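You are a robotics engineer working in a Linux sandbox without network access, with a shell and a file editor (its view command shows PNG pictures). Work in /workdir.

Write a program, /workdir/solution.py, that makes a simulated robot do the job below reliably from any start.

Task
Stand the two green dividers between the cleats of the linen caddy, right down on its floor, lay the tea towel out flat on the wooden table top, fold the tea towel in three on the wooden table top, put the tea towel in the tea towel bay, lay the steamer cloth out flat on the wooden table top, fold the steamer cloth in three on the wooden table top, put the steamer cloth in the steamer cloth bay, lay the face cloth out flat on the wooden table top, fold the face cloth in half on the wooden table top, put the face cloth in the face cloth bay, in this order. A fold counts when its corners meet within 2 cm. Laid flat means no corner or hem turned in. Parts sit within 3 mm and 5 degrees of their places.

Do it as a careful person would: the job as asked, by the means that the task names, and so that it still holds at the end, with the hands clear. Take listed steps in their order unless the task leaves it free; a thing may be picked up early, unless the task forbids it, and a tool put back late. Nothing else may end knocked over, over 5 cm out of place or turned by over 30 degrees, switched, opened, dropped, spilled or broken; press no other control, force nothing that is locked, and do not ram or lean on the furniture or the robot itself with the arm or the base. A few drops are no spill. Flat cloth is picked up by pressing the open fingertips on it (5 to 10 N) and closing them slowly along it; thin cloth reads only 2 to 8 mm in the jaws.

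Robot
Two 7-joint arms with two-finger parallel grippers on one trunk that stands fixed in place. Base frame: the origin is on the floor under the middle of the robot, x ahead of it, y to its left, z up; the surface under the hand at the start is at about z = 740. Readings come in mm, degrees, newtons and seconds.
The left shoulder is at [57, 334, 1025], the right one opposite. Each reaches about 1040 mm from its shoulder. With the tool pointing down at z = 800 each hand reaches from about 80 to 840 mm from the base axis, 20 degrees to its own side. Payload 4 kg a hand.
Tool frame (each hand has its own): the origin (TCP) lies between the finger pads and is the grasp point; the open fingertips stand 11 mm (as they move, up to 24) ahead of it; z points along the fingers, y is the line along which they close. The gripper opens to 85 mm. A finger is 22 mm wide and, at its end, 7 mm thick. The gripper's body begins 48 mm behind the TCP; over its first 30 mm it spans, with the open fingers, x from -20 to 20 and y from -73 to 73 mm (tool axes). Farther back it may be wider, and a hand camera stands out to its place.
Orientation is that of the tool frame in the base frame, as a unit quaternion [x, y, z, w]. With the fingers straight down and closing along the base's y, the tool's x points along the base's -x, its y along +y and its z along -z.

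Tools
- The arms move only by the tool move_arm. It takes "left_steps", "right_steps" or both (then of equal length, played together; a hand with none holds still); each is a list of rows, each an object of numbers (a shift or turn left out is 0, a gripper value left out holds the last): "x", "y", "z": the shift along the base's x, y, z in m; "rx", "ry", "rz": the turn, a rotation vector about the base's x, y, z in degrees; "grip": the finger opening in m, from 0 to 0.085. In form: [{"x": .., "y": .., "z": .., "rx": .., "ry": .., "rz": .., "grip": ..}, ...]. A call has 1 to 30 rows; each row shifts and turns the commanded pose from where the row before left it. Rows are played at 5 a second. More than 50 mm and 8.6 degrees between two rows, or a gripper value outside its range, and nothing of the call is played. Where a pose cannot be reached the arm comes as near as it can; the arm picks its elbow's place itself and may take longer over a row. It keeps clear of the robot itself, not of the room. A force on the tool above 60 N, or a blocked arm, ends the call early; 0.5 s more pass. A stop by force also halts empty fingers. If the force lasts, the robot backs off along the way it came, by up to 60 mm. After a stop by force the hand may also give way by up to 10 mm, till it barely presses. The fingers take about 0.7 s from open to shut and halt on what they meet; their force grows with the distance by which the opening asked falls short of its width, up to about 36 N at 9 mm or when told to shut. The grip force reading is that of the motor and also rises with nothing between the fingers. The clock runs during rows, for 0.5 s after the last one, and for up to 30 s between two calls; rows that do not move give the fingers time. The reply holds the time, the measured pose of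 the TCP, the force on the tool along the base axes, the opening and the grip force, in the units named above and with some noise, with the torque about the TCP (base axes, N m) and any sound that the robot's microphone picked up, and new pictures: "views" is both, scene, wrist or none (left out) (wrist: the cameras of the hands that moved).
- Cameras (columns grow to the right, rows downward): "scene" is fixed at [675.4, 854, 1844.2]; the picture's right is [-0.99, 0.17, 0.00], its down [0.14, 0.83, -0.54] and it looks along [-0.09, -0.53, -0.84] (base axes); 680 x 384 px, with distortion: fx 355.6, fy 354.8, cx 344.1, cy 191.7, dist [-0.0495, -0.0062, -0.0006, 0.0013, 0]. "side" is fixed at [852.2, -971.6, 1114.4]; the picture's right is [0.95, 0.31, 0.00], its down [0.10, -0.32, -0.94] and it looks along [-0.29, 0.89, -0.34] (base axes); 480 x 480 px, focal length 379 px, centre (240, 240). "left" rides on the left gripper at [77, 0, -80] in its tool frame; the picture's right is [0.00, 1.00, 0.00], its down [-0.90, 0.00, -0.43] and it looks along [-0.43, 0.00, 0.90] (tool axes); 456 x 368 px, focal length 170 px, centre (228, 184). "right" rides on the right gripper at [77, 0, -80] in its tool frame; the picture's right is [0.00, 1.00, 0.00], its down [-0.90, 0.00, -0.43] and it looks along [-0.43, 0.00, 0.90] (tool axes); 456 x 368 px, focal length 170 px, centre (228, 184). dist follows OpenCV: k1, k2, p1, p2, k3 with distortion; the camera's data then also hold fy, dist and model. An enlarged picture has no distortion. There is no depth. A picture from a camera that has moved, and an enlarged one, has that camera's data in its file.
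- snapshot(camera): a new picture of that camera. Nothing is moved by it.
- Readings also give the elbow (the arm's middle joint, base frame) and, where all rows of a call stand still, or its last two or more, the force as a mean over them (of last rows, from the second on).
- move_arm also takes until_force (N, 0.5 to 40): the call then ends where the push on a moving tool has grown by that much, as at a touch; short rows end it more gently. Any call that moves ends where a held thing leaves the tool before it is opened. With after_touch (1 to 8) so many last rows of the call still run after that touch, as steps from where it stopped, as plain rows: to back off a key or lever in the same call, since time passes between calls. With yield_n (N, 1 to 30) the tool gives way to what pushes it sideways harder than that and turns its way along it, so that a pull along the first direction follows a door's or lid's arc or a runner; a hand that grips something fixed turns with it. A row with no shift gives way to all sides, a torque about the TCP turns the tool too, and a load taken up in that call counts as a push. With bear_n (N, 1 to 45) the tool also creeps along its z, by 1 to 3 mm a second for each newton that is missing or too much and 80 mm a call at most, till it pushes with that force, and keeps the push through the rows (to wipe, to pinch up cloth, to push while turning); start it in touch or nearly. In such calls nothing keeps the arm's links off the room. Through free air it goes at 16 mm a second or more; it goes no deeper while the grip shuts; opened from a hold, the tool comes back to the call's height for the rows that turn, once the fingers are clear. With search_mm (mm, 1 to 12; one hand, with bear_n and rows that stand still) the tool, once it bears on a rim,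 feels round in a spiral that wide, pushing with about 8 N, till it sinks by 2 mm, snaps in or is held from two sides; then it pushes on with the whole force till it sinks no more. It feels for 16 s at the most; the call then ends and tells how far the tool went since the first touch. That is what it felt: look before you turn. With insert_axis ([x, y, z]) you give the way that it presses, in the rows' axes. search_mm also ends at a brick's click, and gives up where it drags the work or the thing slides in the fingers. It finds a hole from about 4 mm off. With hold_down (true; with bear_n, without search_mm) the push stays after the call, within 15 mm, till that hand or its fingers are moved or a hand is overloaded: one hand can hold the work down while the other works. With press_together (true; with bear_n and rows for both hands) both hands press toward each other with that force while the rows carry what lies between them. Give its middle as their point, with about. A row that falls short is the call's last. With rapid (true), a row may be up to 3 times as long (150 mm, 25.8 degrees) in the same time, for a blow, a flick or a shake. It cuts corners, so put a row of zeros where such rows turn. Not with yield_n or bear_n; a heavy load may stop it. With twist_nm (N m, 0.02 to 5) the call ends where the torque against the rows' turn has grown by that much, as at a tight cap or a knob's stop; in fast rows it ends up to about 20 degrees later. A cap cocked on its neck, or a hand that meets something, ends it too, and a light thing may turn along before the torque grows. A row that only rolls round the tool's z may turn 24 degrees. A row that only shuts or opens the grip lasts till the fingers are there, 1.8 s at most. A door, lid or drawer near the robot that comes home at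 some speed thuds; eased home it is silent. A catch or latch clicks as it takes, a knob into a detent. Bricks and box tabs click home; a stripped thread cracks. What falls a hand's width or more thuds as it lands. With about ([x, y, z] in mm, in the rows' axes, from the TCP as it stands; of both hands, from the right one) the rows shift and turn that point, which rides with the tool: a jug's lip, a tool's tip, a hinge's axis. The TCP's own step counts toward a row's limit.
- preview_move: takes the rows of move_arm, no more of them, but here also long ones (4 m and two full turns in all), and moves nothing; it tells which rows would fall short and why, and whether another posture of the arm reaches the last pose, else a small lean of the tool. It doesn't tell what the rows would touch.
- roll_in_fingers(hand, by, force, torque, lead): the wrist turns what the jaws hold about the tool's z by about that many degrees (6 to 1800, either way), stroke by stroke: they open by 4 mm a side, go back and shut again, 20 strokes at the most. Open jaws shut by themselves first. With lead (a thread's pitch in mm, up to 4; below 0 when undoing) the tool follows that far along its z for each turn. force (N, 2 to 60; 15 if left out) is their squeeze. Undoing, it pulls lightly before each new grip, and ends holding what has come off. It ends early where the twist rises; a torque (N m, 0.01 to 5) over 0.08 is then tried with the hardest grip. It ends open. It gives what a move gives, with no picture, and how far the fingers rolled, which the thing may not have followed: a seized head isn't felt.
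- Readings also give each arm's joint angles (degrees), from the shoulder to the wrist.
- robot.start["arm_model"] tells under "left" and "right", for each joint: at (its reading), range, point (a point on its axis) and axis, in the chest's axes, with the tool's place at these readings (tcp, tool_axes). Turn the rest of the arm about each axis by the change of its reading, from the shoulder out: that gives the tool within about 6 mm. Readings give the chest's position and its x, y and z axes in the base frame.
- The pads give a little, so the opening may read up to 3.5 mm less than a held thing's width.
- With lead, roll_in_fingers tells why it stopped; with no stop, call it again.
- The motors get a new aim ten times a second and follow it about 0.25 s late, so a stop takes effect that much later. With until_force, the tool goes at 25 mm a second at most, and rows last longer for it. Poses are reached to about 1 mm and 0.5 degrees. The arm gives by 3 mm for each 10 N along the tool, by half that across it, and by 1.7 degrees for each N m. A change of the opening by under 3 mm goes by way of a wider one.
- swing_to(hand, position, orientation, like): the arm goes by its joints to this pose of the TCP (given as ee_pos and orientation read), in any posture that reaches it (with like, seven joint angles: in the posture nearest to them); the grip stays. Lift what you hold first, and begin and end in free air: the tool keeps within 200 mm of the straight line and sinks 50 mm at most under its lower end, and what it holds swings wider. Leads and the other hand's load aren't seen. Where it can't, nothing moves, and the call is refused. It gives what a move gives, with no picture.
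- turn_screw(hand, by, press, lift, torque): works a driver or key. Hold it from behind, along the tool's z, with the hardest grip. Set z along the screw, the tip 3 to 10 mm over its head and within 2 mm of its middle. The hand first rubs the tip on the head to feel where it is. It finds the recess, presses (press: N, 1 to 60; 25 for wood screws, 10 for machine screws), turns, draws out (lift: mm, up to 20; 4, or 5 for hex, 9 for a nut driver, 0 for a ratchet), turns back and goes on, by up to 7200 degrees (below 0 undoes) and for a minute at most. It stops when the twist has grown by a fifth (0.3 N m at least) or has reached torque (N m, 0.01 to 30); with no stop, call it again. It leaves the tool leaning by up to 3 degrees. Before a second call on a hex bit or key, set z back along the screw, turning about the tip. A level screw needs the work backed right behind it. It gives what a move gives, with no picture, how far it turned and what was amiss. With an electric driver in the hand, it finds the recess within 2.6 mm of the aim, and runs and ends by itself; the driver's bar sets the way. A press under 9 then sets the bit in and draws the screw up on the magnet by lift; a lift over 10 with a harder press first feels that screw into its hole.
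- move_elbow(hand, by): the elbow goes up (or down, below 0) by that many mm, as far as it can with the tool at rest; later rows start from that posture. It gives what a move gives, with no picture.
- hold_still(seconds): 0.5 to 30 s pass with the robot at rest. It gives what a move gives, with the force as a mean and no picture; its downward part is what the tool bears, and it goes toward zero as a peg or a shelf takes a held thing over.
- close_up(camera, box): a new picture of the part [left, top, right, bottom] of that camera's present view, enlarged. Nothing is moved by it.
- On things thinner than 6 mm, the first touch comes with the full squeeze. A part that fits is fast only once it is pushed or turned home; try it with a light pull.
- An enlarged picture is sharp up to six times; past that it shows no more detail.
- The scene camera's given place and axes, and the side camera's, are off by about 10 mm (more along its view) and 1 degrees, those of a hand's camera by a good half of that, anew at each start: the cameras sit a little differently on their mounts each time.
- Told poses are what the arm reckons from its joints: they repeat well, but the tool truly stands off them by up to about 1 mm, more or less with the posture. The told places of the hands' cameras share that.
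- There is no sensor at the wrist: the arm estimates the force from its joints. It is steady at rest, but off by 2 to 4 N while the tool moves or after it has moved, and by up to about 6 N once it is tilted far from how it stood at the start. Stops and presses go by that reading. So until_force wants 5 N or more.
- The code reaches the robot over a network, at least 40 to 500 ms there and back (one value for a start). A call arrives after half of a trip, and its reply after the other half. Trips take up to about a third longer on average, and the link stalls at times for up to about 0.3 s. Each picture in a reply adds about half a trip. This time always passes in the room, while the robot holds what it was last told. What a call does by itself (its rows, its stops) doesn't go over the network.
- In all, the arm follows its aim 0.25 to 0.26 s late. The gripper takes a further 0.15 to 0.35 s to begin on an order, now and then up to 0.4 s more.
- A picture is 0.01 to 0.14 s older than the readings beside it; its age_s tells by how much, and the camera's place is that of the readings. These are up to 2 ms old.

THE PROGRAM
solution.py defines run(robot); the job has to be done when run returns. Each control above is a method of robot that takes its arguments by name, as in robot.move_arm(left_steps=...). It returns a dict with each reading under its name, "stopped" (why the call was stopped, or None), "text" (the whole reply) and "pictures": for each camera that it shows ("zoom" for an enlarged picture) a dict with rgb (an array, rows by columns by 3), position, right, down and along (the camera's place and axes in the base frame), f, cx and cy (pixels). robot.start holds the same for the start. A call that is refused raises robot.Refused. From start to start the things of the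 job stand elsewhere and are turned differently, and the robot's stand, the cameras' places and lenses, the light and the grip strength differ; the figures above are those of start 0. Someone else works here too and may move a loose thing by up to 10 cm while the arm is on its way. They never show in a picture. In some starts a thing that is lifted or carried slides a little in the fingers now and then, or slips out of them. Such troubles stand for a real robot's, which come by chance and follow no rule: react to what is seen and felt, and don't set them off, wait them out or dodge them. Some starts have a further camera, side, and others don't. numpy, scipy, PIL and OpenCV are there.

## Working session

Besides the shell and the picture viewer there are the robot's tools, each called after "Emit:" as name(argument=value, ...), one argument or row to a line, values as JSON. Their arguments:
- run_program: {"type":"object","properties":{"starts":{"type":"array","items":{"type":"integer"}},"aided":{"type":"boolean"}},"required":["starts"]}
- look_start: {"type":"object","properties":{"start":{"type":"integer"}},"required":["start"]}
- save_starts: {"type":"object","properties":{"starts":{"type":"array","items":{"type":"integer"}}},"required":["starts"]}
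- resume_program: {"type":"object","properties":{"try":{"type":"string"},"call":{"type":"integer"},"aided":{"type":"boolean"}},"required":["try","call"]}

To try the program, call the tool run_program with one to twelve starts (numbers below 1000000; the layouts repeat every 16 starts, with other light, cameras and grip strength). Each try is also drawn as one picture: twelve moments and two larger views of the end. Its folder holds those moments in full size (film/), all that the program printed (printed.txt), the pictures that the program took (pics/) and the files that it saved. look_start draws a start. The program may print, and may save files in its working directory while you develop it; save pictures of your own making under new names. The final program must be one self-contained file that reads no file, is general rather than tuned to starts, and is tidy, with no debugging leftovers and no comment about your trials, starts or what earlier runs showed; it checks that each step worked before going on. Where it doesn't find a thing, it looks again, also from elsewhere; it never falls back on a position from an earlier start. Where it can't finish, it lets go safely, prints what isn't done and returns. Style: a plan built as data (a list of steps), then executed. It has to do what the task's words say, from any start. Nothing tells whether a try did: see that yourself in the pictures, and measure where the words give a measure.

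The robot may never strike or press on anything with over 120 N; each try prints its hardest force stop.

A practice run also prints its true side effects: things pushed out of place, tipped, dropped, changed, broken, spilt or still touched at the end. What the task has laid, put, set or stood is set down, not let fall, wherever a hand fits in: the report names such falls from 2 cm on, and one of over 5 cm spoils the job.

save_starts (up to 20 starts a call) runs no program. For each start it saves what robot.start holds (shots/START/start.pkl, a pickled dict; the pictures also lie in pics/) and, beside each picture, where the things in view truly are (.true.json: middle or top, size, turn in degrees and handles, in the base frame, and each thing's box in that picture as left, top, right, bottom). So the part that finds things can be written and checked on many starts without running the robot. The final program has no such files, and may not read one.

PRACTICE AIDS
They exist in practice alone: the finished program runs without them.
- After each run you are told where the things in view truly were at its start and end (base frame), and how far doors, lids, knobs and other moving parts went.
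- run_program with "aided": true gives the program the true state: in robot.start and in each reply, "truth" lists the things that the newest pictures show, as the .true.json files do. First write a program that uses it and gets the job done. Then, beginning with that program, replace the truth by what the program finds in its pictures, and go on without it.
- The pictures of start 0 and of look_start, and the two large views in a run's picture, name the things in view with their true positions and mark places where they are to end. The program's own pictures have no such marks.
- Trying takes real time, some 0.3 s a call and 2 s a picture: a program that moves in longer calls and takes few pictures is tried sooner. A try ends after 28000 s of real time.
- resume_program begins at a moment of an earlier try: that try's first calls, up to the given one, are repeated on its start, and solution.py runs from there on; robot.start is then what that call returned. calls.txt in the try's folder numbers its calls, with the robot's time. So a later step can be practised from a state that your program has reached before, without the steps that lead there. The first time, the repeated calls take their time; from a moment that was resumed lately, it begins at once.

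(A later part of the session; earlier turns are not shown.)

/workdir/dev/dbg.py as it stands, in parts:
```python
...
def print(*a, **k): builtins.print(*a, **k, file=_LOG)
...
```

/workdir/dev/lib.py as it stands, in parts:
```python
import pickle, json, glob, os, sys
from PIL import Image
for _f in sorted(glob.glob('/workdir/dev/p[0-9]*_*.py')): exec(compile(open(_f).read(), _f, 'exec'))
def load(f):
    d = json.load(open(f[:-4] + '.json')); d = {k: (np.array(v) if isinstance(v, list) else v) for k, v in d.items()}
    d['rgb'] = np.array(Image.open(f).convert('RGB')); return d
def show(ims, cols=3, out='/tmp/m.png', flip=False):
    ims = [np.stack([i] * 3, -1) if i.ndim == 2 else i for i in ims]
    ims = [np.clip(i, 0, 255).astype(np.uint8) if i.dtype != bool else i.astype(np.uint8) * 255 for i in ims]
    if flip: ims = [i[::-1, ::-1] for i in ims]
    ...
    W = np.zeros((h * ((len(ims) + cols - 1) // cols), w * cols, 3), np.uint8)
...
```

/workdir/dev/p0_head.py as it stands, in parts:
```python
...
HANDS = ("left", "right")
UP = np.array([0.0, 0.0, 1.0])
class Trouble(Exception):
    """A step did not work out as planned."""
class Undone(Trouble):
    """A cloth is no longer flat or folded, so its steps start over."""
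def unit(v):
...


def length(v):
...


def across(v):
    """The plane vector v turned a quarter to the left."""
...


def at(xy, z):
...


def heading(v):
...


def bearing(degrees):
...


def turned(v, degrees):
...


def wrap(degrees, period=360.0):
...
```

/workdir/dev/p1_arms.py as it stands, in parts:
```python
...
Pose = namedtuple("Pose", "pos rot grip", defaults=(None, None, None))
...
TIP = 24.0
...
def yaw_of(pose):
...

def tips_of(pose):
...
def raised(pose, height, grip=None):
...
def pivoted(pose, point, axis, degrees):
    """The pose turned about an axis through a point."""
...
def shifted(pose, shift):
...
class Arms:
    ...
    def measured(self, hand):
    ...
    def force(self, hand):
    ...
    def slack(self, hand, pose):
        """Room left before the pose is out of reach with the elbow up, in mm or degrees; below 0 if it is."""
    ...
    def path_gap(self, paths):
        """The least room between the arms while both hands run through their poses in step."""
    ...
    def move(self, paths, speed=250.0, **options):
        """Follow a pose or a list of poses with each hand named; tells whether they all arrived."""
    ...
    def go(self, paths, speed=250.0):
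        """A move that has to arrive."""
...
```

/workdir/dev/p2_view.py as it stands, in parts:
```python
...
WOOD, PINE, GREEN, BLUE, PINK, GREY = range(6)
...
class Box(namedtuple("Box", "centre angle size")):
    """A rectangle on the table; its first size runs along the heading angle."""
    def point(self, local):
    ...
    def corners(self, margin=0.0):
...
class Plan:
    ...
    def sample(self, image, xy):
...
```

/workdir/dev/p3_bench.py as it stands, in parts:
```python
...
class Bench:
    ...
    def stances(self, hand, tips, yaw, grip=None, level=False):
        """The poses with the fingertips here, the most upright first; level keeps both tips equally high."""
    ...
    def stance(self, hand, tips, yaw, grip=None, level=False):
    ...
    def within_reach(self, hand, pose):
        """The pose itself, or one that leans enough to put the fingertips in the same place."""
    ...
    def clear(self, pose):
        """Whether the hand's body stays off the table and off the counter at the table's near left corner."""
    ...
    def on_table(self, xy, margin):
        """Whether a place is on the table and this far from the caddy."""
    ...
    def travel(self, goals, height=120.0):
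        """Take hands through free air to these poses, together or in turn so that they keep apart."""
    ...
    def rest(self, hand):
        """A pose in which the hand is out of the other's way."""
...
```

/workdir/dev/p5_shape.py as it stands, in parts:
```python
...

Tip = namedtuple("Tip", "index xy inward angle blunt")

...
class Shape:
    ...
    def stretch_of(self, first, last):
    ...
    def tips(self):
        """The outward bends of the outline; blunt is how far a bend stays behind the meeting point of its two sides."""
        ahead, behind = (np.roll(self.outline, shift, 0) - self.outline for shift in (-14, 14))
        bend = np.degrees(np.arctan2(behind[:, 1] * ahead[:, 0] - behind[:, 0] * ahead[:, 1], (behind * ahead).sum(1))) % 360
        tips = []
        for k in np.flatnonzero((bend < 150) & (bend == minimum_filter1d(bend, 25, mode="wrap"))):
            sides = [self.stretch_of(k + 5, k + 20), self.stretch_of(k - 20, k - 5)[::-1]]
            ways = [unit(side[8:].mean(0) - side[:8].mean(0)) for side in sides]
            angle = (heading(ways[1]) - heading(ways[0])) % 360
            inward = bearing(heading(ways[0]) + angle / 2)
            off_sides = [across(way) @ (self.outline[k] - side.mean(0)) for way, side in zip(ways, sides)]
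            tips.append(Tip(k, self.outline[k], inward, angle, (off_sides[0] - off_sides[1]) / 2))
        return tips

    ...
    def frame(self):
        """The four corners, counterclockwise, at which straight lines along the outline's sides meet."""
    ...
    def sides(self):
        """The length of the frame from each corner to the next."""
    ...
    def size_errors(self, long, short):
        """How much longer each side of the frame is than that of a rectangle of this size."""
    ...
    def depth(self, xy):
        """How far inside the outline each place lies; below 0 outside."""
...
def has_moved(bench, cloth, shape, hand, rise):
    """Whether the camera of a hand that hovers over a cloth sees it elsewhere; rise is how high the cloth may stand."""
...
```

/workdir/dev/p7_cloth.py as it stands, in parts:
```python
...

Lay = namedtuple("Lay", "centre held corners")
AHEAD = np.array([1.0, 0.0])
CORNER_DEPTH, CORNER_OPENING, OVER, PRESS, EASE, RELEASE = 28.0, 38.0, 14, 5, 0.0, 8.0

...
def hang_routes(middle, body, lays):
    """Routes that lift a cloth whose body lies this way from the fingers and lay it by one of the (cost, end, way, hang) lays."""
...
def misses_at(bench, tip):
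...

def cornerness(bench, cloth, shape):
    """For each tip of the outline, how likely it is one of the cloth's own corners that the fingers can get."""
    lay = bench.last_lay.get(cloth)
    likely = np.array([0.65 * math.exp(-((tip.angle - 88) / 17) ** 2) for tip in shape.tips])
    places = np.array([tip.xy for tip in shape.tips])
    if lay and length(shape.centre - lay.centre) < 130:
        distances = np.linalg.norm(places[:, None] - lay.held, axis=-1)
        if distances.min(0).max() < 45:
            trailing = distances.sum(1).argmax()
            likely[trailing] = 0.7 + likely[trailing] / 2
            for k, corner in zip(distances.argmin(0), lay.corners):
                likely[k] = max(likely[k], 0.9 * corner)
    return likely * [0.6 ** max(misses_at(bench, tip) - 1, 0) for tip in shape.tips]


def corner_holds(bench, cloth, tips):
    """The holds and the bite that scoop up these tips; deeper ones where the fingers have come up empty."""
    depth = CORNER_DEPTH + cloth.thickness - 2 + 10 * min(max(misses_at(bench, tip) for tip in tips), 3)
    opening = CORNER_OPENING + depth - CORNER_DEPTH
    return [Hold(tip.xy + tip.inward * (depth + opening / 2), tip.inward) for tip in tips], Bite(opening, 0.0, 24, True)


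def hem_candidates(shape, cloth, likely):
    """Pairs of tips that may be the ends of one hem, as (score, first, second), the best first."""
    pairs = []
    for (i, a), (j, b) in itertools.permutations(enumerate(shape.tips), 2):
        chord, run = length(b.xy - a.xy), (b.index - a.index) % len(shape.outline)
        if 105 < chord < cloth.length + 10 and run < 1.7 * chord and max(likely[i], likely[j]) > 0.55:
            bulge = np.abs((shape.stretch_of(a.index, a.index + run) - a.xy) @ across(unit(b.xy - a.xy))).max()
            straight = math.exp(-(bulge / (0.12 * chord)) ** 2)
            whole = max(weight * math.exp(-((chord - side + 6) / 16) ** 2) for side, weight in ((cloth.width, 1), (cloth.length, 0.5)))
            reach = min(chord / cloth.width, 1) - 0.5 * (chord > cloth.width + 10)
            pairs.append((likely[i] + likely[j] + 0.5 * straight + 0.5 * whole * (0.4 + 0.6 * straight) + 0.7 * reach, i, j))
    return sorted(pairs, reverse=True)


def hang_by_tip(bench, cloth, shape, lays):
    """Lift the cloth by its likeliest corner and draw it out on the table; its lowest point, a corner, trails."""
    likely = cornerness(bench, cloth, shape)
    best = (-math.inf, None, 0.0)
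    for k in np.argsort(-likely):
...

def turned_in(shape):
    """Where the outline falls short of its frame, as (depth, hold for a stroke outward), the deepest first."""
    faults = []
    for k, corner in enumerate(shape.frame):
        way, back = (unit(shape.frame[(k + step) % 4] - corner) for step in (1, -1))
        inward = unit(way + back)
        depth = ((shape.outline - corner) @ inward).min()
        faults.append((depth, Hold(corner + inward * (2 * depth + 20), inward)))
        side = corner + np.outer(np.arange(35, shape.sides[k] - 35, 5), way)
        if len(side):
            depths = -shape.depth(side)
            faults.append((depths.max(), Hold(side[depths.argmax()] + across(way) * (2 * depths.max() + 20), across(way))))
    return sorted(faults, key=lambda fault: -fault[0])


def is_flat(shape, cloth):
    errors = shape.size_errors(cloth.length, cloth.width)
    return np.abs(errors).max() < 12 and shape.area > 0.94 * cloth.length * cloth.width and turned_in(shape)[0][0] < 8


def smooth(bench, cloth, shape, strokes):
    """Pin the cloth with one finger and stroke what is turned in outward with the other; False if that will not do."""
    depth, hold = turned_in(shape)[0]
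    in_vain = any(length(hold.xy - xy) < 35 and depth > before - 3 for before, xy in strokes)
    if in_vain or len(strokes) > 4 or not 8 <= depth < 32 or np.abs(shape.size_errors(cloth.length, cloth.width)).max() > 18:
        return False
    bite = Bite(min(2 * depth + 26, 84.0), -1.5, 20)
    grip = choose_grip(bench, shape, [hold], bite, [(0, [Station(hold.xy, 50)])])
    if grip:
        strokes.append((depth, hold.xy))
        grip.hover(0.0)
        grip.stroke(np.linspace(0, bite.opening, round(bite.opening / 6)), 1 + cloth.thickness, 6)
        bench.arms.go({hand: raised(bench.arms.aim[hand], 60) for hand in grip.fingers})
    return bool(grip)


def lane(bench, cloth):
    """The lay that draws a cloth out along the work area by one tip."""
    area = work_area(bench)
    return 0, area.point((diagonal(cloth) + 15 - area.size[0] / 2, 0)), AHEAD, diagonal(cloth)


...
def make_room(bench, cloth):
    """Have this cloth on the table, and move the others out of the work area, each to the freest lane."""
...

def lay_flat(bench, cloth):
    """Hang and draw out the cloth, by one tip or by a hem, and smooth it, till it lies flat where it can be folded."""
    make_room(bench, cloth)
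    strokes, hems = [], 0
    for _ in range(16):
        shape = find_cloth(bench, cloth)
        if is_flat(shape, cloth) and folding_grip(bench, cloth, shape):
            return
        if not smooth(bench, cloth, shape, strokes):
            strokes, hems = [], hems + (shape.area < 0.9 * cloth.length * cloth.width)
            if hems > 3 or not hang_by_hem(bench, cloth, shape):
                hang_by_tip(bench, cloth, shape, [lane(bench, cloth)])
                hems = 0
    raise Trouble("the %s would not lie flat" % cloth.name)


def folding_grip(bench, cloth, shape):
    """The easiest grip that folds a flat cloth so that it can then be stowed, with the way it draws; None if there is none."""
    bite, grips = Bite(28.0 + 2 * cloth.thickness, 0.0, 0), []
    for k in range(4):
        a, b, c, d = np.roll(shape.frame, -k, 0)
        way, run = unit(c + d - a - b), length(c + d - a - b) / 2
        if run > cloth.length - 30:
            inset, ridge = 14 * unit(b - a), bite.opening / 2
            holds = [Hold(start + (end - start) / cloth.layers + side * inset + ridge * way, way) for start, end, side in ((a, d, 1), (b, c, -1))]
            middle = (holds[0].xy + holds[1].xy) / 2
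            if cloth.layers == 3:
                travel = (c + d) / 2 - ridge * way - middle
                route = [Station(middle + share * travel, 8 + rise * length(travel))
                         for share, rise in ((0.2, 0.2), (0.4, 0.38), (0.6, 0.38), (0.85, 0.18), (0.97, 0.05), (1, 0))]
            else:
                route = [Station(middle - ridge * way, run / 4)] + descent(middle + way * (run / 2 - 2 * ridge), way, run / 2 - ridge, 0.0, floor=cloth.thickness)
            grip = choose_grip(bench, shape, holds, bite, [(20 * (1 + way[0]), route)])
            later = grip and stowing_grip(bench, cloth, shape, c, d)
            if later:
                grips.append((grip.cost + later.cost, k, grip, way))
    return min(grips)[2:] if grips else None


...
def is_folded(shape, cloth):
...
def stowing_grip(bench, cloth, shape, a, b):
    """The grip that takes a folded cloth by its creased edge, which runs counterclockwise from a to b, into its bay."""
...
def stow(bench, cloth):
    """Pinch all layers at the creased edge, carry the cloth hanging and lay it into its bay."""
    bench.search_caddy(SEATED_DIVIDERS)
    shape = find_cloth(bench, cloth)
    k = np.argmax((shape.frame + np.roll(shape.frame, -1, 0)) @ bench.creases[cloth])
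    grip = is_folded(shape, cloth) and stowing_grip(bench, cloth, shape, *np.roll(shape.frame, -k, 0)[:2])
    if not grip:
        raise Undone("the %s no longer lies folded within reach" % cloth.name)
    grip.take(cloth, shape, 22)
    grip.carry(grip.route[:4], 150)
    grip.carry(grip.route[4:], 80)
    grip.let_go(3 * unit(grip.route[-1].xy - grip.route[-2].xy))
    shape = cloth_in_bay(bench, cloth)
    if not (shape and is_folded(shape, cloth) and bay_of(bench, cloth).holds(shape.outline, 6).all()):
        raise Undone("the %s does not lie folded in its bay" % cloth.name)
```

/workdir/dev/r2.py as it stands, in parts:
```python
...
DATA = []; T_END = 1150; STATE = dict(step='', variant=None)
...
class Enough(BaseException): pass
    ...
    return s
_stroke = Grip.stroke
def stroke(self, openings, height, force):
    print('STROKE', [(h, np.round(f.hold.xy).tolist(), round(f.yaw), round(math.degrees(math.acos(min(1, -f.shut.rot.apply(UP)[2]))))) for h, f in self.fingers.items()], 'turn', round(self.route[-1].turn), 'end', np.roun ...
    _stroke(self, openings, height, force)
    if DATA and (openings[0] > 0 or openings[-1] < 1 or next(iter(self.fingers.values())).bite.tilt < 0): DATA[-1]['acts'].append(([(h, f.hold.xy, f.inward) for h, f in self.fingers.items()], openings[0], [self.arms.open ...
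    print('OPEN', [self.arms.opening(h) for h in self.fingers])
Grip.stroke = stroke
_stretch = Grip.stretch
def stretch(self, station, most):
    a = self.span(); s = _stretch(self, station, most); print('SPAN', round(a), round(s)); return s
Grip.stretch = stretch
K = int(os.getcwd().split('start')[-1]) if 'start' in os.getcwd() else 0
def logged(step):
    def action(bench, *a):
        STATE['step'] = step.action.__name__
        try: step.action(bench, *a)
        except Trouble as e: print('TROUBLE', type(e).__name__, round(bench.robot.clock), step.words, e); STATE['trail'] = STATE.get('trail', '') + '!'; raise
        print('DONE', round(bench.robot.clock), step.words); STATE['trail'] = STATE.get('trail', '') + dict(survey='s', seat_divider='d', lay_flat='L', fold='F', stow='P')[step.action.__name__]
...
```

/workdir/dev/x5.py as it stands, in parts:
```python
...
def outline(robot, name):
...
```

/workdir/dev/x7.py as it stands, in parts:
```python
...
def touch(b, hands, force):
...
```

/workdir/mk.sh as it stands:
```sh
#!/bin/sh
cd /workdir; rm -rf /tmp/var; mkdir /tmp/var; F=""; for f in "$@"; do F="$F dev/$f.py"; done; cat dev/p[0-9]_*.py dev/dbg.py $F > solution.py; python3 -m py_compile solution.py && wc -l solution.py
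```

View /tmp/m.png

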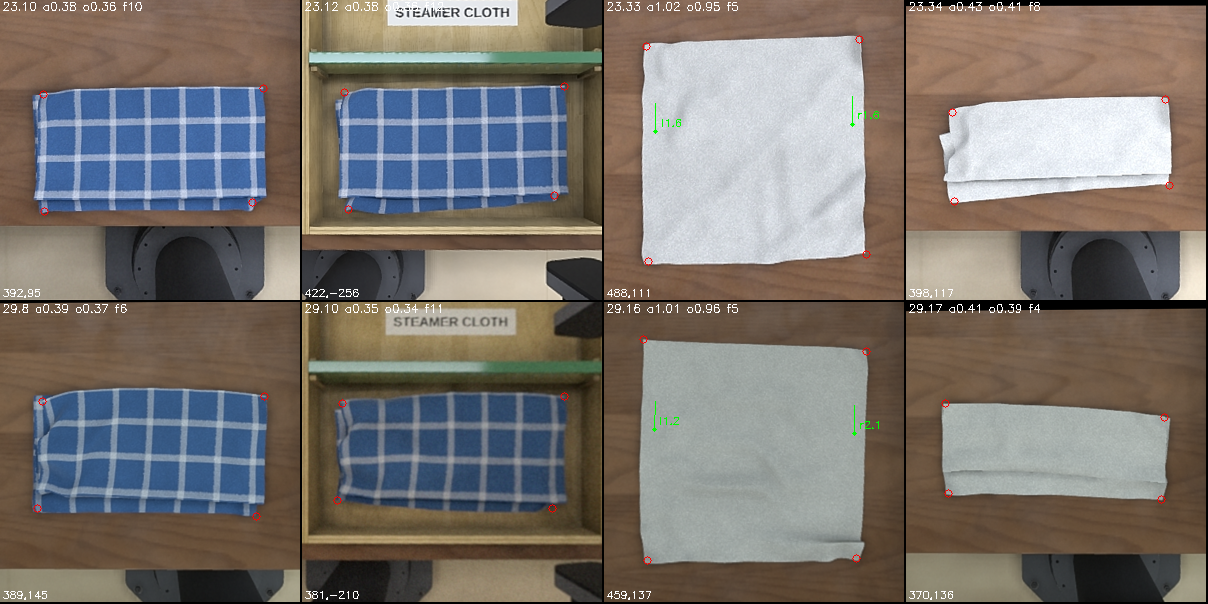

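```bash
cd /workdir && cat > dev/p6_grip.py <<'EOF'


# ---------------------------------------------------------------- holding cloth

Hold = namedtuple("Hold", "xy inward floor", defaults=(0.0,))
Bite = namedtuple("Bite", "opening tilt swivel crosswise drift force", defaults=(False, 0.5, 7.0))
Station = namedtuple("Station", "xy z turn span", defaults=(0.0, None))


class Touch(namedtuple("Touch", "pose drift")):
    """Shut fingertips on the table; the hand moves by drift for each millimetre that they open."""

    def opened(self, opening):
        """The pose in which the lower fingertip touches the table at this opening; the fingers swing on links."""
        slope = abs(self.pose.rot.apply([0, 1, 0])[2])
        reach = math.sqrt(57 ** 2 - (opening / 2 - 6) ** 2) - 56.7
        return Pose(self.pose.pos + at(self.drift * opening, (opening / 2 + 7) * slope + reach), self.pose.rot, float(opening))


class Finger:
    """One hand's part in a grip. It closes along the hold's inward way or across it, moving inward so as to end on the hold."""

    def __init__(self, bench, hand, hold, yaw, bite, middle):
        self.bench, self.hand, self.hold, self.yaw, self.bite = bench, hand, hold, yaw, bite
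        self.offset = hold.xy - middle
        way = bearing(yaw if bite.crosswise else yaw + 90)
        self.inward = way * np.sign(way @ hold.inward)
        touches = (Touch(pivoted(pose, tips_of(pose), at(across(self.inward), 0), -bite.tilt), -bite.drift * self.inward)
                   for pose in bench.stances(hand, at(hold.xy, bench.z + hold.floor), yaw, level=True))
        self.touch = next((touch for touch in touches if bench.arms.slack(hand, touch.opened(bite.opening)) > 0), None)

    def fits(self, shape):
        """Whether both fingertips come down on the table, clear of the caddy and of other cloths."""
        if self.touch is None or self.hold.floor > 0:
            return self.touch is not None
        places = self.hold.xy + (np.outer((-0.5, 0, 0.5), bearing(self.yaw + 90)) + self.touch.drift) * (self.bite.opening + 4)
        other = (shape.plan.sample(np.isin(shape.plan.classes, (BLUE, PINK, GREY)), places[None])[0] > 0.5) & (shape.depth(places) < -5)
        return not other.any() and all(self.bench.on_table(xy, 24) for xy in places)

    def carrying(self, station):
        offset = self.offset if station.span is None else unit(self.offset) * station.span / 2
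        return self.bench.stance(self.hand, at(station.xy + turned(offset, station.turn), self.bench.z + station.z), self.yaw + station.turn)

    def strain(self, poses, route):
        """A cost for leaning and twisting the hand; None if the wrist cannot follow the route."""
        if any(pose is None for pose in poses):
            return None
        turns = [0, 0, 0] + [station.turn for station in route]
        twists = [self.yaw + turn - self.bench.arms.azimuth(self.hand, pose.pos) for turn, pose in zip(turns, poses)]
        leans = [math.degrees(math.acos(min(-pose.rot.apply(UP)[2], 1))) for pose in (poses[2], poses[-1])]
        return None if np.abs(twists).max() > 150 else 1.5 * leans[0] + 0.6 * leans[1] + 0.1 * np.abs(twists).max()


def finger_options(bench, shape, hand, hold, bite, middle, route):
    """The ways in which a hand can take a hold and follow a route, as (cost, finger, poses)."""
    options = []
    for swivel, side in itertools.product({0, bite.swivel / 2, -bite.swivel / 2, bite.swivel, -bite.swivel}, (0, 180) if bite.crosswise else (90, -90)):
        azimuth = bench.arms.azimuth(hand, hold.xy)
        finger = Finger(bench, hand, hold, azimuth + wrap(heading(hold.inward) + swivel + side - azimuth), bite, middle)
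        if finger.fits(shape) and abs(finger.yaw + route[-1].turn - bench.arms.azimuth(hand, route[-1].xy)) < 170:
            wide = finger.touch.opened(bite.opening)
            poses = [raised(wide, 60), wide, finger.touch.opened(0), *map(finger.carrying, route)]
            strain = finger.strain(poses, route)
            if strain is not None:
                options.append((strain + 2 * abs(swivel), finger, poses))
    return options


def choose_grip(bench, shape, holds, bite, routes):
    """The easiest way to take these holds and follow one of the (cost, stations) routes; None if there is none."""
    middle = np.mean([hold.xy for hold in holds], 0)
    best, best_cost = None, math.inf
    for (route_cost, route), hands in itertools.product(routes, itertools.permutations(HANDS, len(holds))):
        leftward = (holds[0].xy - holds[-1].xy) * (1 if hands[0] == "left" else -1)
        crossed = any(turned(unit(leftward), turn)[1] < -0.25 for turn in [0] + [station.turn for station in route])
        if crossed or route_cost > best_cost:
            continue
        resting = {hand: [bench.rest(hand)] * (len(route) + 3) for hand in HANDS}
        for choice in itertools.product(*(finger_options(bench, shape, hand, hold, bite, middle, route) for hand, hold in zip(hands, holds))):
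            costs, fingers, paths = zip(*choice)
            if route_cost + sum(costs) < best_cost and bench.arms.path_gap(resting | dict(zip(hands, paths))) > 8:
                best, best_cost = Grip(bench, fingers, route, route_cost + sum(costs)), route_cost + sum(costs)
    return best


class Grip:
    """One or two hands that pinch a cloth and take it along a route."""

    def __init__(self, bench, fingers, route, cost):
        self.bench, self.arms, self.route, self.cost = bench, bench.arms, route, cost
        self.fingers = {finger.hand: finger for finger in fingers}
        self.touches = {finger.hand: finger.touch for finger in fingers}
        self.bite = fingers[0].bite

    def hover(self, opening):
        goals = {hand: self.bench.within_reach(hand, raised(touch.opened(opening), 60, opening)) for hand, touch in self.touches.items()}
        self.bench.travel({hand: self.bench.rest(hand) for hand in HANDS} | goals)

    def stroke(self, openings, height, force):
        """Press the fingertips on the cloth and slide them through these openings."""
        arms = self.arms
        arms.move({hand: raised(touch.opened(openings[0]), height) for hand, touch in self.touches.items()}, 120)
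        for _ in range(4):
            arms.move({hand: [Pose()] * 5 for hand in self.touches}, bear_n=force)
            if min(arms.force(hand)[2] for hand in self.touches) > 0.6 * force:
                break
        arms.move({hand: [Pose(arms.aim[hand].pos + touch.opened(opening).pos - touch.opened(openings[0]).pos + (k / 50, 0, 0), None, opening)
                          for k, opening in enumerate(openings[1:], 1)] for hand, touch in self.touches.items()}, bear_n=force)

    def take(self, cloth, shape, rise):
        """Pinch the cloth, unless it has been moved; lets go again if a hand comes up empty."""
        self.hover(self.bite.opening)
        if length(shape.centre - self.bench.doubted) > 4 and any(has_moved(self.bench, cloth, shape, hand, rise) for hand in self.fingers):
            self.bench.doubted = shape.centre
            raise Trouble("the %s has been moved" % cloth.name)
        self.stroke([*np.arange(self.bite.opening, 3.9, -5.0), 0.0, 0.0, 0.0], 2 + 1.5 * cloth.thickness, self.bite.force)
        self.arms.move({hand: raised(self.arms.aim[hand], 12, 0.0) for hand in self.fingers}, 60)
        missed = [finger.hold.xy for hand, finger in self.fingers.items() if not self.arms.holds(hand)]
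        self.bench.misses = self.bench.misses + missed if missed else []
        if missed:
            self.unpinch(cloth, 0.0)
            raise Trouble("the fingers missed the %s" % cloth.name)

    def span(self):
        return length(np.subtract(*(tips_of(self.arms.measured(hand)) for hand in self.fingers)))

    def paths(self, stations):
        paths = {hand: [f.carrying(station) for station in stations] for hand, f in self.fingers.items()}
        return None if any(pose is None for path in paths.values() for pose in path) else paths

    def carry(self, stations, speed):
        """Go through the stations; if that fails or a hand loses its hold, put the cloth down on the table."""
        paths = self.paths(stations)
        if not (paths and self.arms.move(paths, speed) and all(map(self.arms.holds, self.fingers))):
            self.put_down()
            raise Undone("the cloth could not be carried: %s" % (self.arms.state["stopped"] or "it slipped or was out of reach"))

    def stretch(self, station, most):
        """Draw the hands apart till the cloth is taut between them; gives the span that leaves it so."""
        paths = self.paths([station._replace(span=most)])
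        if paths and most > self.span() and not self.arms.move(paths, 16, until_force=6):
            return self.span() - 5
        return self.span()

    def put_down(self):
        """Lower whatever is held to the middle of the table, the hands staying as they are to each other."""
        tips = np.mean([tips_of(self.arms.aim[hand]) for hand in self.fingers], 0)
        goal = work_area(self.bench).centre - (60, 0)
        for height in (max(tips[2], self.bench.z + 150), self.bench.z + 12):
            paths = {}
            for hand in self.fingers:
                now = self.arms.aim[hand]
                others = np.mean([tips_of(self.arms.aim[h]) for h in self.fingers], 0)
                place = at(goal + (tips_of(now) - others)[:2], height)
                paths[hand] = self.bench.stance(hand, place, yaw_of(now)) or Pose(place - TIP * now.rot.apply(UP), now.rot)
            self.arms.move(paths, 200)
        self.let_go()

    def unpinch(self, cloth, turn):
        """Undo the pinch where the hands are now, turned by so much: the fingers open on the table and draw the crease flat."""
        for hand, finger in self.fingers.items():
            now = self.arms.aim[hand]
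            self.touches[hand] = Touch(raised(now, self.bench.z + finger.hold.floor - tips_of(now)[2]), -0.5 * turned(finger.inward, turn))
        self.stroke(np.arange(0, self.bite.opening + 12, 6.0), 2 + cloth.thickness, 5)
        self.arms.move({hand: self.bench.within_reach(hand, raised(self.arms.aim[hand], 70)) for hand in self.fingers})

    def let_go(self, way=(0.0, 0.0)):
        """Open the fingers, easing the pinched edge over along this way, and lift the hands clear."""
        now = {hand: self.arms.aim[hand] for hand in self.fingers}
        self.arms.move({hand: [Pose(grip=22.0), shifted(pose, at(way, 1)), shifted(pose, at(way, 70))] for hand, pose in now.items()}, 120)


def work_area(bench):
    """The stretch of table beside the caddy that both hands reach."""
    near, right = max(bench.low[0] + 36, 335.0), bench.caddy.corners()[:, 1].max() + 60
    return Box(np.array([near + 210, right + 135]), 0.0, (420.0, 270.0))
EOF
python3 - <<'EOF'
p='/workdir/dev/p7_cloth.py'; s=open(p).read()
def between(a,b): return s[s.index(a):s.index(b)]
s=s.replace('Lay = namedtuple("Lay", "centre held corners")','Lay = namedtuple("Lay", "centre held corners by_hem")')
s=s.replace("CORNER_DEPTH, CORNER_OPENING, OVER, PRESS, EASE, RELEASE = 28.0, 38.0, 14, 5, 0.0, 8.0","CORNER_DEPTH, CORNER_BITE = 28.0, Bite(38.0, 0.0, 24, crosswise=True)\nINSET = 42.0\nOVERSHOOT, ARC = 0.0, ((0.2, 0.2), (0.4, 0.38), (0.6, 0.38), (0.85, 0.18), (0.97, 0.05), (1, 0))")
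s=s.replace(between("def cornerness","def turned_in"),'''def cornerness(bench, cloth, shape):
    """For each tip of the outline, how likely it is a corner that the fingers can get, and whether it ends a known diagonal."""
    lay = bench.last_lay.get(cloth)
    likely = np.array([0.65 * math.exp(-((tip.angle - 88) / 17) ** 2) for tip in shape.tips])
    places, diagonal_ends = np.array([tip.xy for tip in shape.tips]), []
    if lay and length(shape.centre - lay.centre) < 130:
        distances = np.linalg.norm(places[:, None] - lay.held, axis=-1)
        if distances.min(0).max() < 50:
            trailing = distances.sum(1).argmax()
            likely[trailing] = 0.7 + likely[trailing] / 2
            for k, corner in zip(distances.argmin(0), lay.corners):
                likely[k] = max(likely[k], 0.9 * corner)
            if not lay.by_hem:
                diagonal_ends = places[[*distances.argmin(0), trailing][:2]]
    on_diagonal = [any(length(xy - end) < 45 for end in diagonal_ends) for xy in places]
    return likely * [0.6 ** max(misses_at(bench, tip) - 1, 0) for tip in shape.tips], on_diagonal


def corner_holds(bench, cloth, tips):
    """The holds and the bite that raise a ridge down the middle of these tips; deeper ones where the fingers have come up empty."""
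    extra = 2 * (cloth.thickness - 2) + 8 * min(max(misses_at(bench, tip) for tip in tips), 3)
    bite = CORNER_BITE._replace(opening=CORNER_BITE.opening + extra)
    return [Hold(tip.xy + tip.inward * (CORNER_DEPTH + extra + bite.drift * bite.opening), tip.inward) for tip in tips], bite


def hem_candidates(shape, cloth, likely, on_diagonal):
    """Pairs of tips that may be the ends of one hem, as (score, first, second), the best first."""
    pairs = []
    for (i, a), (j, b) in itertools.permutations(enumerate(shape.tips), 2):
        chord, run = length(b.xy - a.xy), (b.index - a.index) % len(shape.outline)
        if 125 < chord < cloth.length + 10 and run < 1.7 * chord and max(likely[i], likely[j]) > 0.55:
            bulge = np.abs((shape.stretch_of(a.index, a.index + run) - a.xy) @ across(unit(b.xy - a.xy))).max()
            straight = math.exp(-(bulge / (0.12 * chord)) ** 2)
            whole = max(weight * math.exp(-((chord - side + 6) / 16) ** 2) for side, weight in ((cloth.width, 1), (cloth.length, 0.5)))
            reach = min(chord / cloth.width, 1) - 0.5 * (chord > cloth.width + 10)
            opposite = any(on_diagonal) and on_diagonal[i] == on_diagonal[j]
            pairs.append((likely[i] + likely[j] + 0.5 * straight + 0.5 * whole * (0.4 + 0.6 * straight) + 0.7 * reach - 0.8 * opposite, i, j))
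    return sorted(pairs, reverse=True)


def lay_down(bench, cloth, grip, stations, hang, corners, by_hem):
    """Draw the hanging cloth out along the stations, undo the pinch, and note where the held tips are."""
    grip.carry(stations, 200)
    end, way = stations[-1], unit(stations[-1].xy - stations[-2].xy)
    held = np.array([tips_of(bench.arms.aim[hand])[:2] - INSET * turned(f.inward, end.turn) for hand, f in grip.fingers.items()])
    grip.unpinch(cloth, end.turn)
    bench.last_lay[cloth] = Lay(end.xy - way * (hang / 2 - 20), held, corners, by_hem)
    bench.places[cloth] = bench.last_lay[cloth].centre


def hang_by_tip(bench, cloth, shape, lays, turn_over=False):
    """Lift the cloth by its likeliest corner and draw it out on the table; its lowest point, a corner, trails."""
    likely, _ = cornerness(bench, cloth, shape)
    best = (-math.inf, None, 0.0)
    for k in np.argsort(-likely):
        score = 150 * likely[k] + 0.2 * length(shape.tips[k].xy - shape.centre)
        if score > best[0]:
            (hold,), bite = corner_holds(bench, cloth, [shape.tips[k]])
            routes = [(cost + abs(skew) / 2, route) for skew in (0, 40, -40)
                      for cost, route in hang_routes(hold.xy, turned(hold.inward, skew + 180 * turn_over), lays)]
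            grip = choose_grip(bench, shape, [hold], bite, routes)
            if grip and score - grip.cost > best[0]:
                best = (score - grip.cost, grip, likely[k])
    _, grip, corner = best
    if grip is None:
        raise Trouble("no tip of the %s is in reach" % cloth.name)
    grip.take(cloth, shape, 45)
    grip.carry(grip.route[:4], 250)
    lay_down(bench, cloth, grip, grip.route[4:], diagonal(cloth), [corner > 0.7 and not turn_over], False)


def diagonal(cloth):
    """How far the cloth hangs below fingers that hold one corner."""
    return math.hypot(cloth.length, cloth.width) - INSET


def hang_by_hem(bench, cloth, shape):
    """Lift the cloth by two tips of one hem, draw that taut and lay the cloth out; False if no such hem is in reach."""
    likely, on_diagonal = cornerness(bench, cloth, shape)
    area, hang = work_area(bench), cloth.length - 0.7 * INSET
    lays = [(0, area.point((INSET + 12 - area.size[0] / 2, 0)), -AHEAD, hang), (10, area.point((hang + 10 - area.size[0] / 2, 0)), AHEAD, hang)]
    best = (-math.inf, None, ())
    for score, i, j in hem_candidates(shape, cloth, likely, on_diagonal)[:6]:
        if score > max(best[0], 1.9):
            holds, bite = corner_holds(bench, cloth, [shape.tips[i], shape.tips[j]])
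            routes = hang_routes((holds[0].xy + holds[1].xy) / 2, across(unit(holds[1].xy - holds[0].xy)), lays)
            grip = choose_grip(bench, shape, holds, bite, routes)
            if grip and score - grip.cost / 300 > best[0]:
                best = (score - grip.cost / 300, grip, (i, j))
    _, grip, pair = best
    if grip is None:
        return False
    grip.take(cloth, shape, 35)
    grip.carry(grip.route[:4], 250)
    span = grip.stretch(grip.route[3], cloth.length - 25)
    aside = np.array([0.0, max(span + 2 * INSET - area.size[1], 0) / 2])
    down = [station._replace(xy=station.xy + aside, span=span) for station in grip.route[4:]]
    whole = min(abs(span + 1.4 * INSET - side) for side in (cloth.width, cloth.length)) < 20
    lay_down(bench, cloth, grip, down if grip.paths(down) else grip.route[4:], hang, [whole or likely[k] > 0.7 for k in pair], span < cloth.length - 35)
    return True


''')
s=s.replace(between("def turned_in","def lane"),'''def turned_in(shape):
    """Where the outline falls short of its frame, the deepest place first."""
    faults = []
    for k, corner in enumerate(shape.frame):
        way, back = (unit(shape.frame[(k + step) % 4] - corner) for step in (1, -1))
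        inward = unit(way + back)
        faults.append(Fault(((shape.outline - corner) @ inward).min(), corner, inward, True))
        side = corner + np.outer(np.arange(35, shape.sides[k] - 35, 5), way)
        if len(side):
            depths = -shape.depth(side)
            faults.append(Fault(depths.max(), side[depths.argmax()], across(way), False))
    return sorted(faults, key=lambda fault: -fault.depth)


def is_spread(shape, cloth, leeway):
    return np.abs(shape.size_errors(cloth.length, cloth.width)).max() < leeway and shape.area > (1 - leeway / 200) * cloth.length * cloth.width


def is_flat(shape, cloth):
    return is_spread(shape, cloth, 12) and turned_in(shape)[0].depth < STRAIGHT


def stroke_out(bench, cloth, shape, fault):
    """Pin the cloth with one finger and stroke what is turned up outward with the other."""
    hold = Hold(fault.xy + fault.inward * (2 * fault.depth + 20), fault.inward)
    grip = choose_grip(bench, shape, [hold], Bite(min(2 * fault.depth + 26, 84.0), -1.5, 20), [(0, [Station(hold.xy, 50)])])
    if grip:
        grip.hover(0.0)
        grip.stroke(np.linspace(0, grip.bite.opening, round(grip.bite.opening / 6)), 1 + cloth.thickness, 6)
        bench.arms.go({hand: bench.within_reach(hand, raised(bench.arms.aim[hand], 60)) for hand in grip.fingers})
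    return bool(grip)


def pinch_out(bench, cloth, shape, fault):
    """Pinch a ridge into a curled corner, which straightens it, and draw that flat again."""
    (hold,), bite = corner_holds(bench, cloth, [Tip(0, fault.xy, fault.inward, 90)])
    grip = fault.corner and fault.depth < 18 and choose_grip(bench, shape, [hold], bite, [(0, [Station(hold.xy, 50)])])
    if grip:
        grip.take(cloth, shape, 15)
        grip.unpinch(cloth, 0.0)
    return bool(grip)


def mend(bench, cloth, shape, tried):
    """Work on the worst fault of a cloth that is spread out, in a way not yet tried there in vain; False if there is none."""
    fault = turned_in(shape)[0]
    if is_spread(shape, cloth, 20) and STRAIGHT <= fault.depth < 32 and len(tried) < 6:
        for remedy in (pinch_out, stroke_out):
            if not any(used is remedy and length(fault.xy - old.xy) < 45 and fault.depth > old.depth - 3 for used, old in tried):
                tried.append((remedy, fault))
                if remedy(bench, cloth, shape, fault):
                    return True
    return False


''')
s=s.replace('AHEAD = np.array([1.0, 0.0])','Fault = namedtuple("Fault", "depth xy inward corner")\nAHEAD = np.array([1.0, 0.0])\nSTRAIGHT = 8.0')
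s=s.replace(between("def lay_flat","def folding_grip"),'''def lay_flat(bench, cloth):
    """Hang and draw out the cloth, by one tip or by a hem, and mend it, till it lies flat where it can be folded."""
    make_room(bench, cloth)
    tried, hems = [], 0
    for _ in range(24):
        shape = find_cloth(bench, cloth)
        if is_flat(shape, cloth) and folding_grip(bench, cloth, shape):
            return
        if not mend(bench, cloth, shape, tried):
            tried, hems = [], hems + 1
            if hems > 4 or not hang_by_hem(bench, cloth, shape):
                hang_by_tip(bench, cloth, shape, [lane(bench, cloth)], turn_over=hems > 4 and is_spread(shape, cloth, 20))
                hems = 0
    raise Trouble("the %s would not lie flat" % cloth.name)


''')
s=s.replace("travel = (c + d) / 2 - ridge * way - middle","travel = (c + d) / 2 + (OVERSHOOT - ridge) * way - middle").replace("for share, rise in ((0.2, 0.2), (0.4, 0.38), (0.6, 0.38), (0.85, 0.18), (0.97, 0.05), (1, 0))]","for share, rise in ARC]")
s=s.replace('''    k = np.argmax((shape.frame + np.roll(shape.frame, -1, 0)) @ bench.creases[cloth])
    grip = is_folded(shape, cloth) and stowing_grip(bench, cloth, shape, *np.roll(shape.frame, -k, 0)[:2])
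''','''    crease = np.argmax((shape.frame + np.roll(shape.frame, -1, 0)) @ bench.creases[cloth])
    grips = (stowing_grip(bench, cloth, shape, *np.roll(shape.frame, -k, 0)[:2]) for k in (crease, crease + 2))
    grip = is_folded(shape, cloth) and next(filter(None, grips), None)
''')
open(p,'w').write(s)
p='/workdir/dev/p5_shape.py'; s=open(p).read()
s=s.replace('"index xy inward angle blunt"','"index xy inward angle"').replace('"""The outward bends of the outline; blunt is how far a bend stays behind the meeting point of its two sides."""','"""The outward bends of the outline."""')
s=s.replace('''            inward = bearing(heading(ways[0]) + angle / 2)
            off_sides = [across(way) @ (self.outline[k] - side.mean(0)) for way, side in zip(ways, sides)]
            tips.append(Tip(k, self.outline[k], inward, angle, (off_sides[0] - off_sides[1]) / 2))
''','''            tips.append(Tip(k, self.outline[k], bearing(heading(ways[0]) + angle / 2), angle))
''')
open(p,'w').write(s)
p='/workdir/dev/r2.py'; s=open(p).read()
a=s.index("_stroke = Grip.stroke"); b=s.index("_stretch = Grip.stretch")
s=s[:a]+'''_stroke = Grip.stroke
def stroke(self, openings, height, force):
    kind = 'take' if openings[0] > 0 else 'out' if self.bite.tilt < 0 else 'unpinch'
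    print('STROKE', kind, [(h, np.round(f.hold.xy).tolist(), round(f.yaw), round(math.degrees(math.acos(min(1, -self.touches[h].pose.rot.apply(UP)[2]))))) for h, f in self.fingers.items()], 'turn', round(self.route[-1].turn), 'end', np.round(self.route[-1].xy), 'cost', round(self.cost))
    _stroke(self, openings, height, force)
    if kind == 'unpinch': return
    if DATA: DATA[-1]['acts'].append(([(h, f.hold.xy, f.inward) for h, f in self.fingers.items()], self.bite.opening, [self.arms.opening(h) for h in self.fingers])); DATA[-1]['bite'] = tuple(self.bite) + (CORNER_DEPTH,); DATA[-1]['op'] = STATE.get('op'); pickle.dump(DATA, open('looks.pkl', 'wb'))
    print('OPEN', STATE.get('op'), [self.arms.opening(h) for h in self.fingers], STATE.get('pinch', ''))
Grip.stroke = stroke
def tagged(name):
    f = globals()[name]
    def g(*a, **k):
        STATE['op'] = name + ('_over' if k.get('turn_over') else ''); return f(*a, **k)
    g.__name__ = name; globals()[name] = g
for _n in 'hang_by_tip hang_by_hem stroke_out pinch_out take_out'.split(): tagged(_n)
'''+s[b:]
s=s.replace("STATE['step'] = step.action.__name__","STATE['step'] = STATE['op'] = step.action.__name__")
open(p,'w').write(s)
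EOF
cat > dev/v1.py <<'EOF'
T_END = 900
PINCHES = itertools.islice(itertools.cycle([(28., 38., 0.5, 7.), (28., 38., 0.0, 7.), (33., 42., 0.25, 9.), (26., 30., 0.25, 9.)]), K % 4, None)
_find2 = find_cloth
def find_cloth(bench, cloth):
    global CORNER_DEPTH, CORNER_BITE, INSET
    v = STATE['pinch'] = next(PINCHES)
    CORNER_DEPTH, CORNER_BITE, INSET = v[0], Bite(v[1], 0.0, 24, True, v[2], v[3]), v[0] + v[1] * (0.25 + v[2] / 2)
    return _find2(bench, cloth)
ROUND = ((0.08, 0.2), (0.25, 0.38), (0.5, 0.45), (0.75, 0.38), (0.92, 0.2), (1, 0))
OVERSHOOT, ARC = [(16., ARC), (10., ROUND), (18., ROUND)][K % 3]
EOF
./mk.sh r2 v1; cat /tmp/d2.py | head -40; cat dev/mock.py | head -60
```

```text
1568 solution.py
exec(open('/workdir/dev/lib.py').read())
os.chdir('/tmp')
exec(open('/workdir/dev/dbg.py').read()); exec(open('/workdir/dev/mock.py').read())
import traceback
has_moved=lambda *a: False
def synth(b,box,cl):
    p=Plan.__new__(Plan); p.low=box.centre-260; p.z=742; p.cell=1.0; p.seen=np.ones((520,520),bool); p.rgb=np.zeros((520,520,3),np.uint8)
    m=p.inside(box.corners()); p.__dict__['classes']=np.where(m,cl.colour,WOOD)
    return Shape(p,m)
for f in (0,1,2,5,9,10,11):
    for cl in CLOTHS:
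        m,robot,b=mock_bench(f); area=work_area(b); res=[]
        b.search_caddy=lambda marks: None
        s0=synth(b,Box(area.point((cl.length/2+10-210,0)),0.,(cl.length,cl.width)),cl)
        find_cloth=lambda *a: synth(b,Box(b.places[cl],heading(b.creases[cl]),(cl.length/cl.layers,cl.width)),cl) if cl in b.creases else s0
        cloth_in_bay=lambda *a: synth(b,Box(b.caddy.point((cl.bay,0)),0.,(cl.length/cl.layers,cl.width)),cl)
        t0=time.time()
        try:
            res.append(hang_by_hem(b,cl,s0)); res.append('%.1f'%(time.time()-t0)); t0=time.time()
            fold(b,cl); res.append('fold way %s %.1f'%(np.round(b.creases[cl]),time.time()-t0)); t0=time.time()
            stow(b,cl); res.append('stow %.1f'%(time.time()-t0)); take_out(b,cl); b.free_hands()
        except Trouble as e: res.append('T:'+str(e)[:60])
        except Exception: builtins.print(traceback.format_exc())
        builtins.print(f,cl.name,np.round(b.low),res,'gap %.0f slack %.0f'%(m.mingap,m.minslack))
class Mock:
    Refused = Exception
    def __init__(s, k):
        s.start = pickle.load(open('/workdir/shots/%d/start.pkl' % k, 'rb'))
        s.start['truth'] = json.load(open('/workdir/shots/%d/pics/000_scene.true.json' % k))['things']
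        s.st = {k: v for k, v in s.start.items()}; s.st['stopped'] = None; s.st['text'] = ''; s.mingap = 1e9; s.minslack = 1e9; s.arms = None
    def swing_to(s, hand, position, orientation, like):
        s.st[hand + '_ee_pos'] = position; s.st[hand + '_orientation'] = orientation; return dict(s.st)
    def move_arm(s, **kw):
        n = max(len(kw.get(h + '_steps', [])) for h in HANDS); assert 0 < n <= 30
        for i in range(n):
            P = {}
            for h in HANDS:
                p = np.array(s.st[h + '_ee_pos']); R = Rotation.from_quat(s.st[h + '_orientation'])
                if h + '_steps' in kw:
                    r = kw[h + '_steps'][i]; d = V(r['x'], r['y'], r['z']) * 1000; w = V(r['rx'], r['ry'], r['rz'])
                    assert length(d) <= 50 and length(w) <= 8.6 or kw.get('rapid')
                    p = p + d; R = Rotation.from_rotvec(w, degrees=True) * R
                    if 'grip' in r: s.st[h + '_opening'] = max(2, r['grip'] * 1000)
                    s.st[h + '_force'] = [0, 0, 7]
                s.st[h + '_ee_pos'] = np.round(p, 1).tolist(); s.st[h + '_orientation'] = R.as_quat().tolist(); P[h] = Pose(p, R)
                if s.arms: s.minslack = min(s.minslack, s.arms.slack(h, P[h]))
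            s.mingap = min(s.mingap, s.arms.gap(P) if s.arms else 1e9)
        s.st['clock'] += n / 5 + 0.7
        return dict(s.st)
    def snapshot(s, camera): return dict(s.st, pictures={camera: s.start['pictures'][camera]})
    def close_up(s, camera, box): return dict(s.st, pictures={'zoom': s.start['pictures'][camera]})
def mock_bench(k):
    m = Mock(k); robot = Spy(m); b = Bench(robot)
    T = np.array(robot.truth['wooden table top'][0]['top'])[:2]
    b.low, b.high = T - (345, 595), T + (342, 595); b.caddy = Box(T + (-66.5, -410), 0., CADDY_SIZE)
    for h in HANDS: b.arms.swing(h, b.rest(h))
    m.arms = b.arms
    return m, robot, b
```

```bash
cd /workdir && sed -i 's/for f in (0,1,2,5,9,10,11)/for f in (0,2,5,10)/; s/res.append(hang_by_hem(b,cl,s0));/res.append([r(b,cl,s0,ft) for r in (pinch_out,stroke_out) for ft in turned_in(s0) if ft.corner].count(True)); hang_by_tip(b,cl,s0,[lane(b,cl)],True); res.append(hang_by_hem(b,cl,s0));/' /tmp/d2.py && time python3 /tmp/d2.py 2>&1 | cut -c1-220
```

```text
0 tea towel [ 306. -445.] [8, True, '1.6', 'fold way [-1.  0.] 0.1', 'stow 0.1'] gap 15 slack -4
0 steamer cloth [ 306. -445.] [8, True, '1.7', 'fold way [-1.  0.] 0.3', 'stow 0.1'] gap 14 slack -7
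0 face cloth [ 306. -445.] [8, True, '2.0', 'fold way [-1.  0.] 0.4', 'stow 0.1'] gap 20 slack -6
2 tea towel [ 206. -345.] [8, True, '1.4', 'fold way [-1.  0.] 0.1', 'stow 0.1'] gap 14 slack -4
2 steamer cloth [ 206. -345.] [8, True, '2.0', 'fold way [-1.  0.] 0.3', 'stow 0.1'] gap 15 slack -4
2 face cloth [ 206. -345.] [8, True, '2.2', 'fold way [-1.  0.] 0.2', 'stow 0.1'] gap 17 slack 1
5 tea towel [ 256. -395.] [8, True, '1.5', 'fold way [-1.  0.] 0.1', 'stow 0.1'] gap 15 slack -8
5 steamer cloth [ 256. -395.] [8, True, '1.9', 'fold way [-1.  0.] 0.3', 'stow 0.1'] gap 15 slack 7
5 face cloth [ 256. -395.] [8, True, '1.9', 'fold way [-1.  0.] 0.3', 'stow 0.1'] gap 17 slack -3
10 tea towel [ 206. -445.] [8, True, '1.6', 'fold way [-1.  0.] 0.1', 'stow 0.1'] gap 15 slack -7
10 steamer cloth [ 206. -445.] [8, True, '1.8', 'fold way [-1.  0.] 0.3', 'stow 0.1'] gap 15 slack 9
10 face cloth [ 206. -445.] [8, True, '2.0', 'fold way [-1.  0.] 0.4', 'stow 0.1'] gap 20 slack -7
real	0m26.579s
user	0m26.464s
sys	0m0.241s
```

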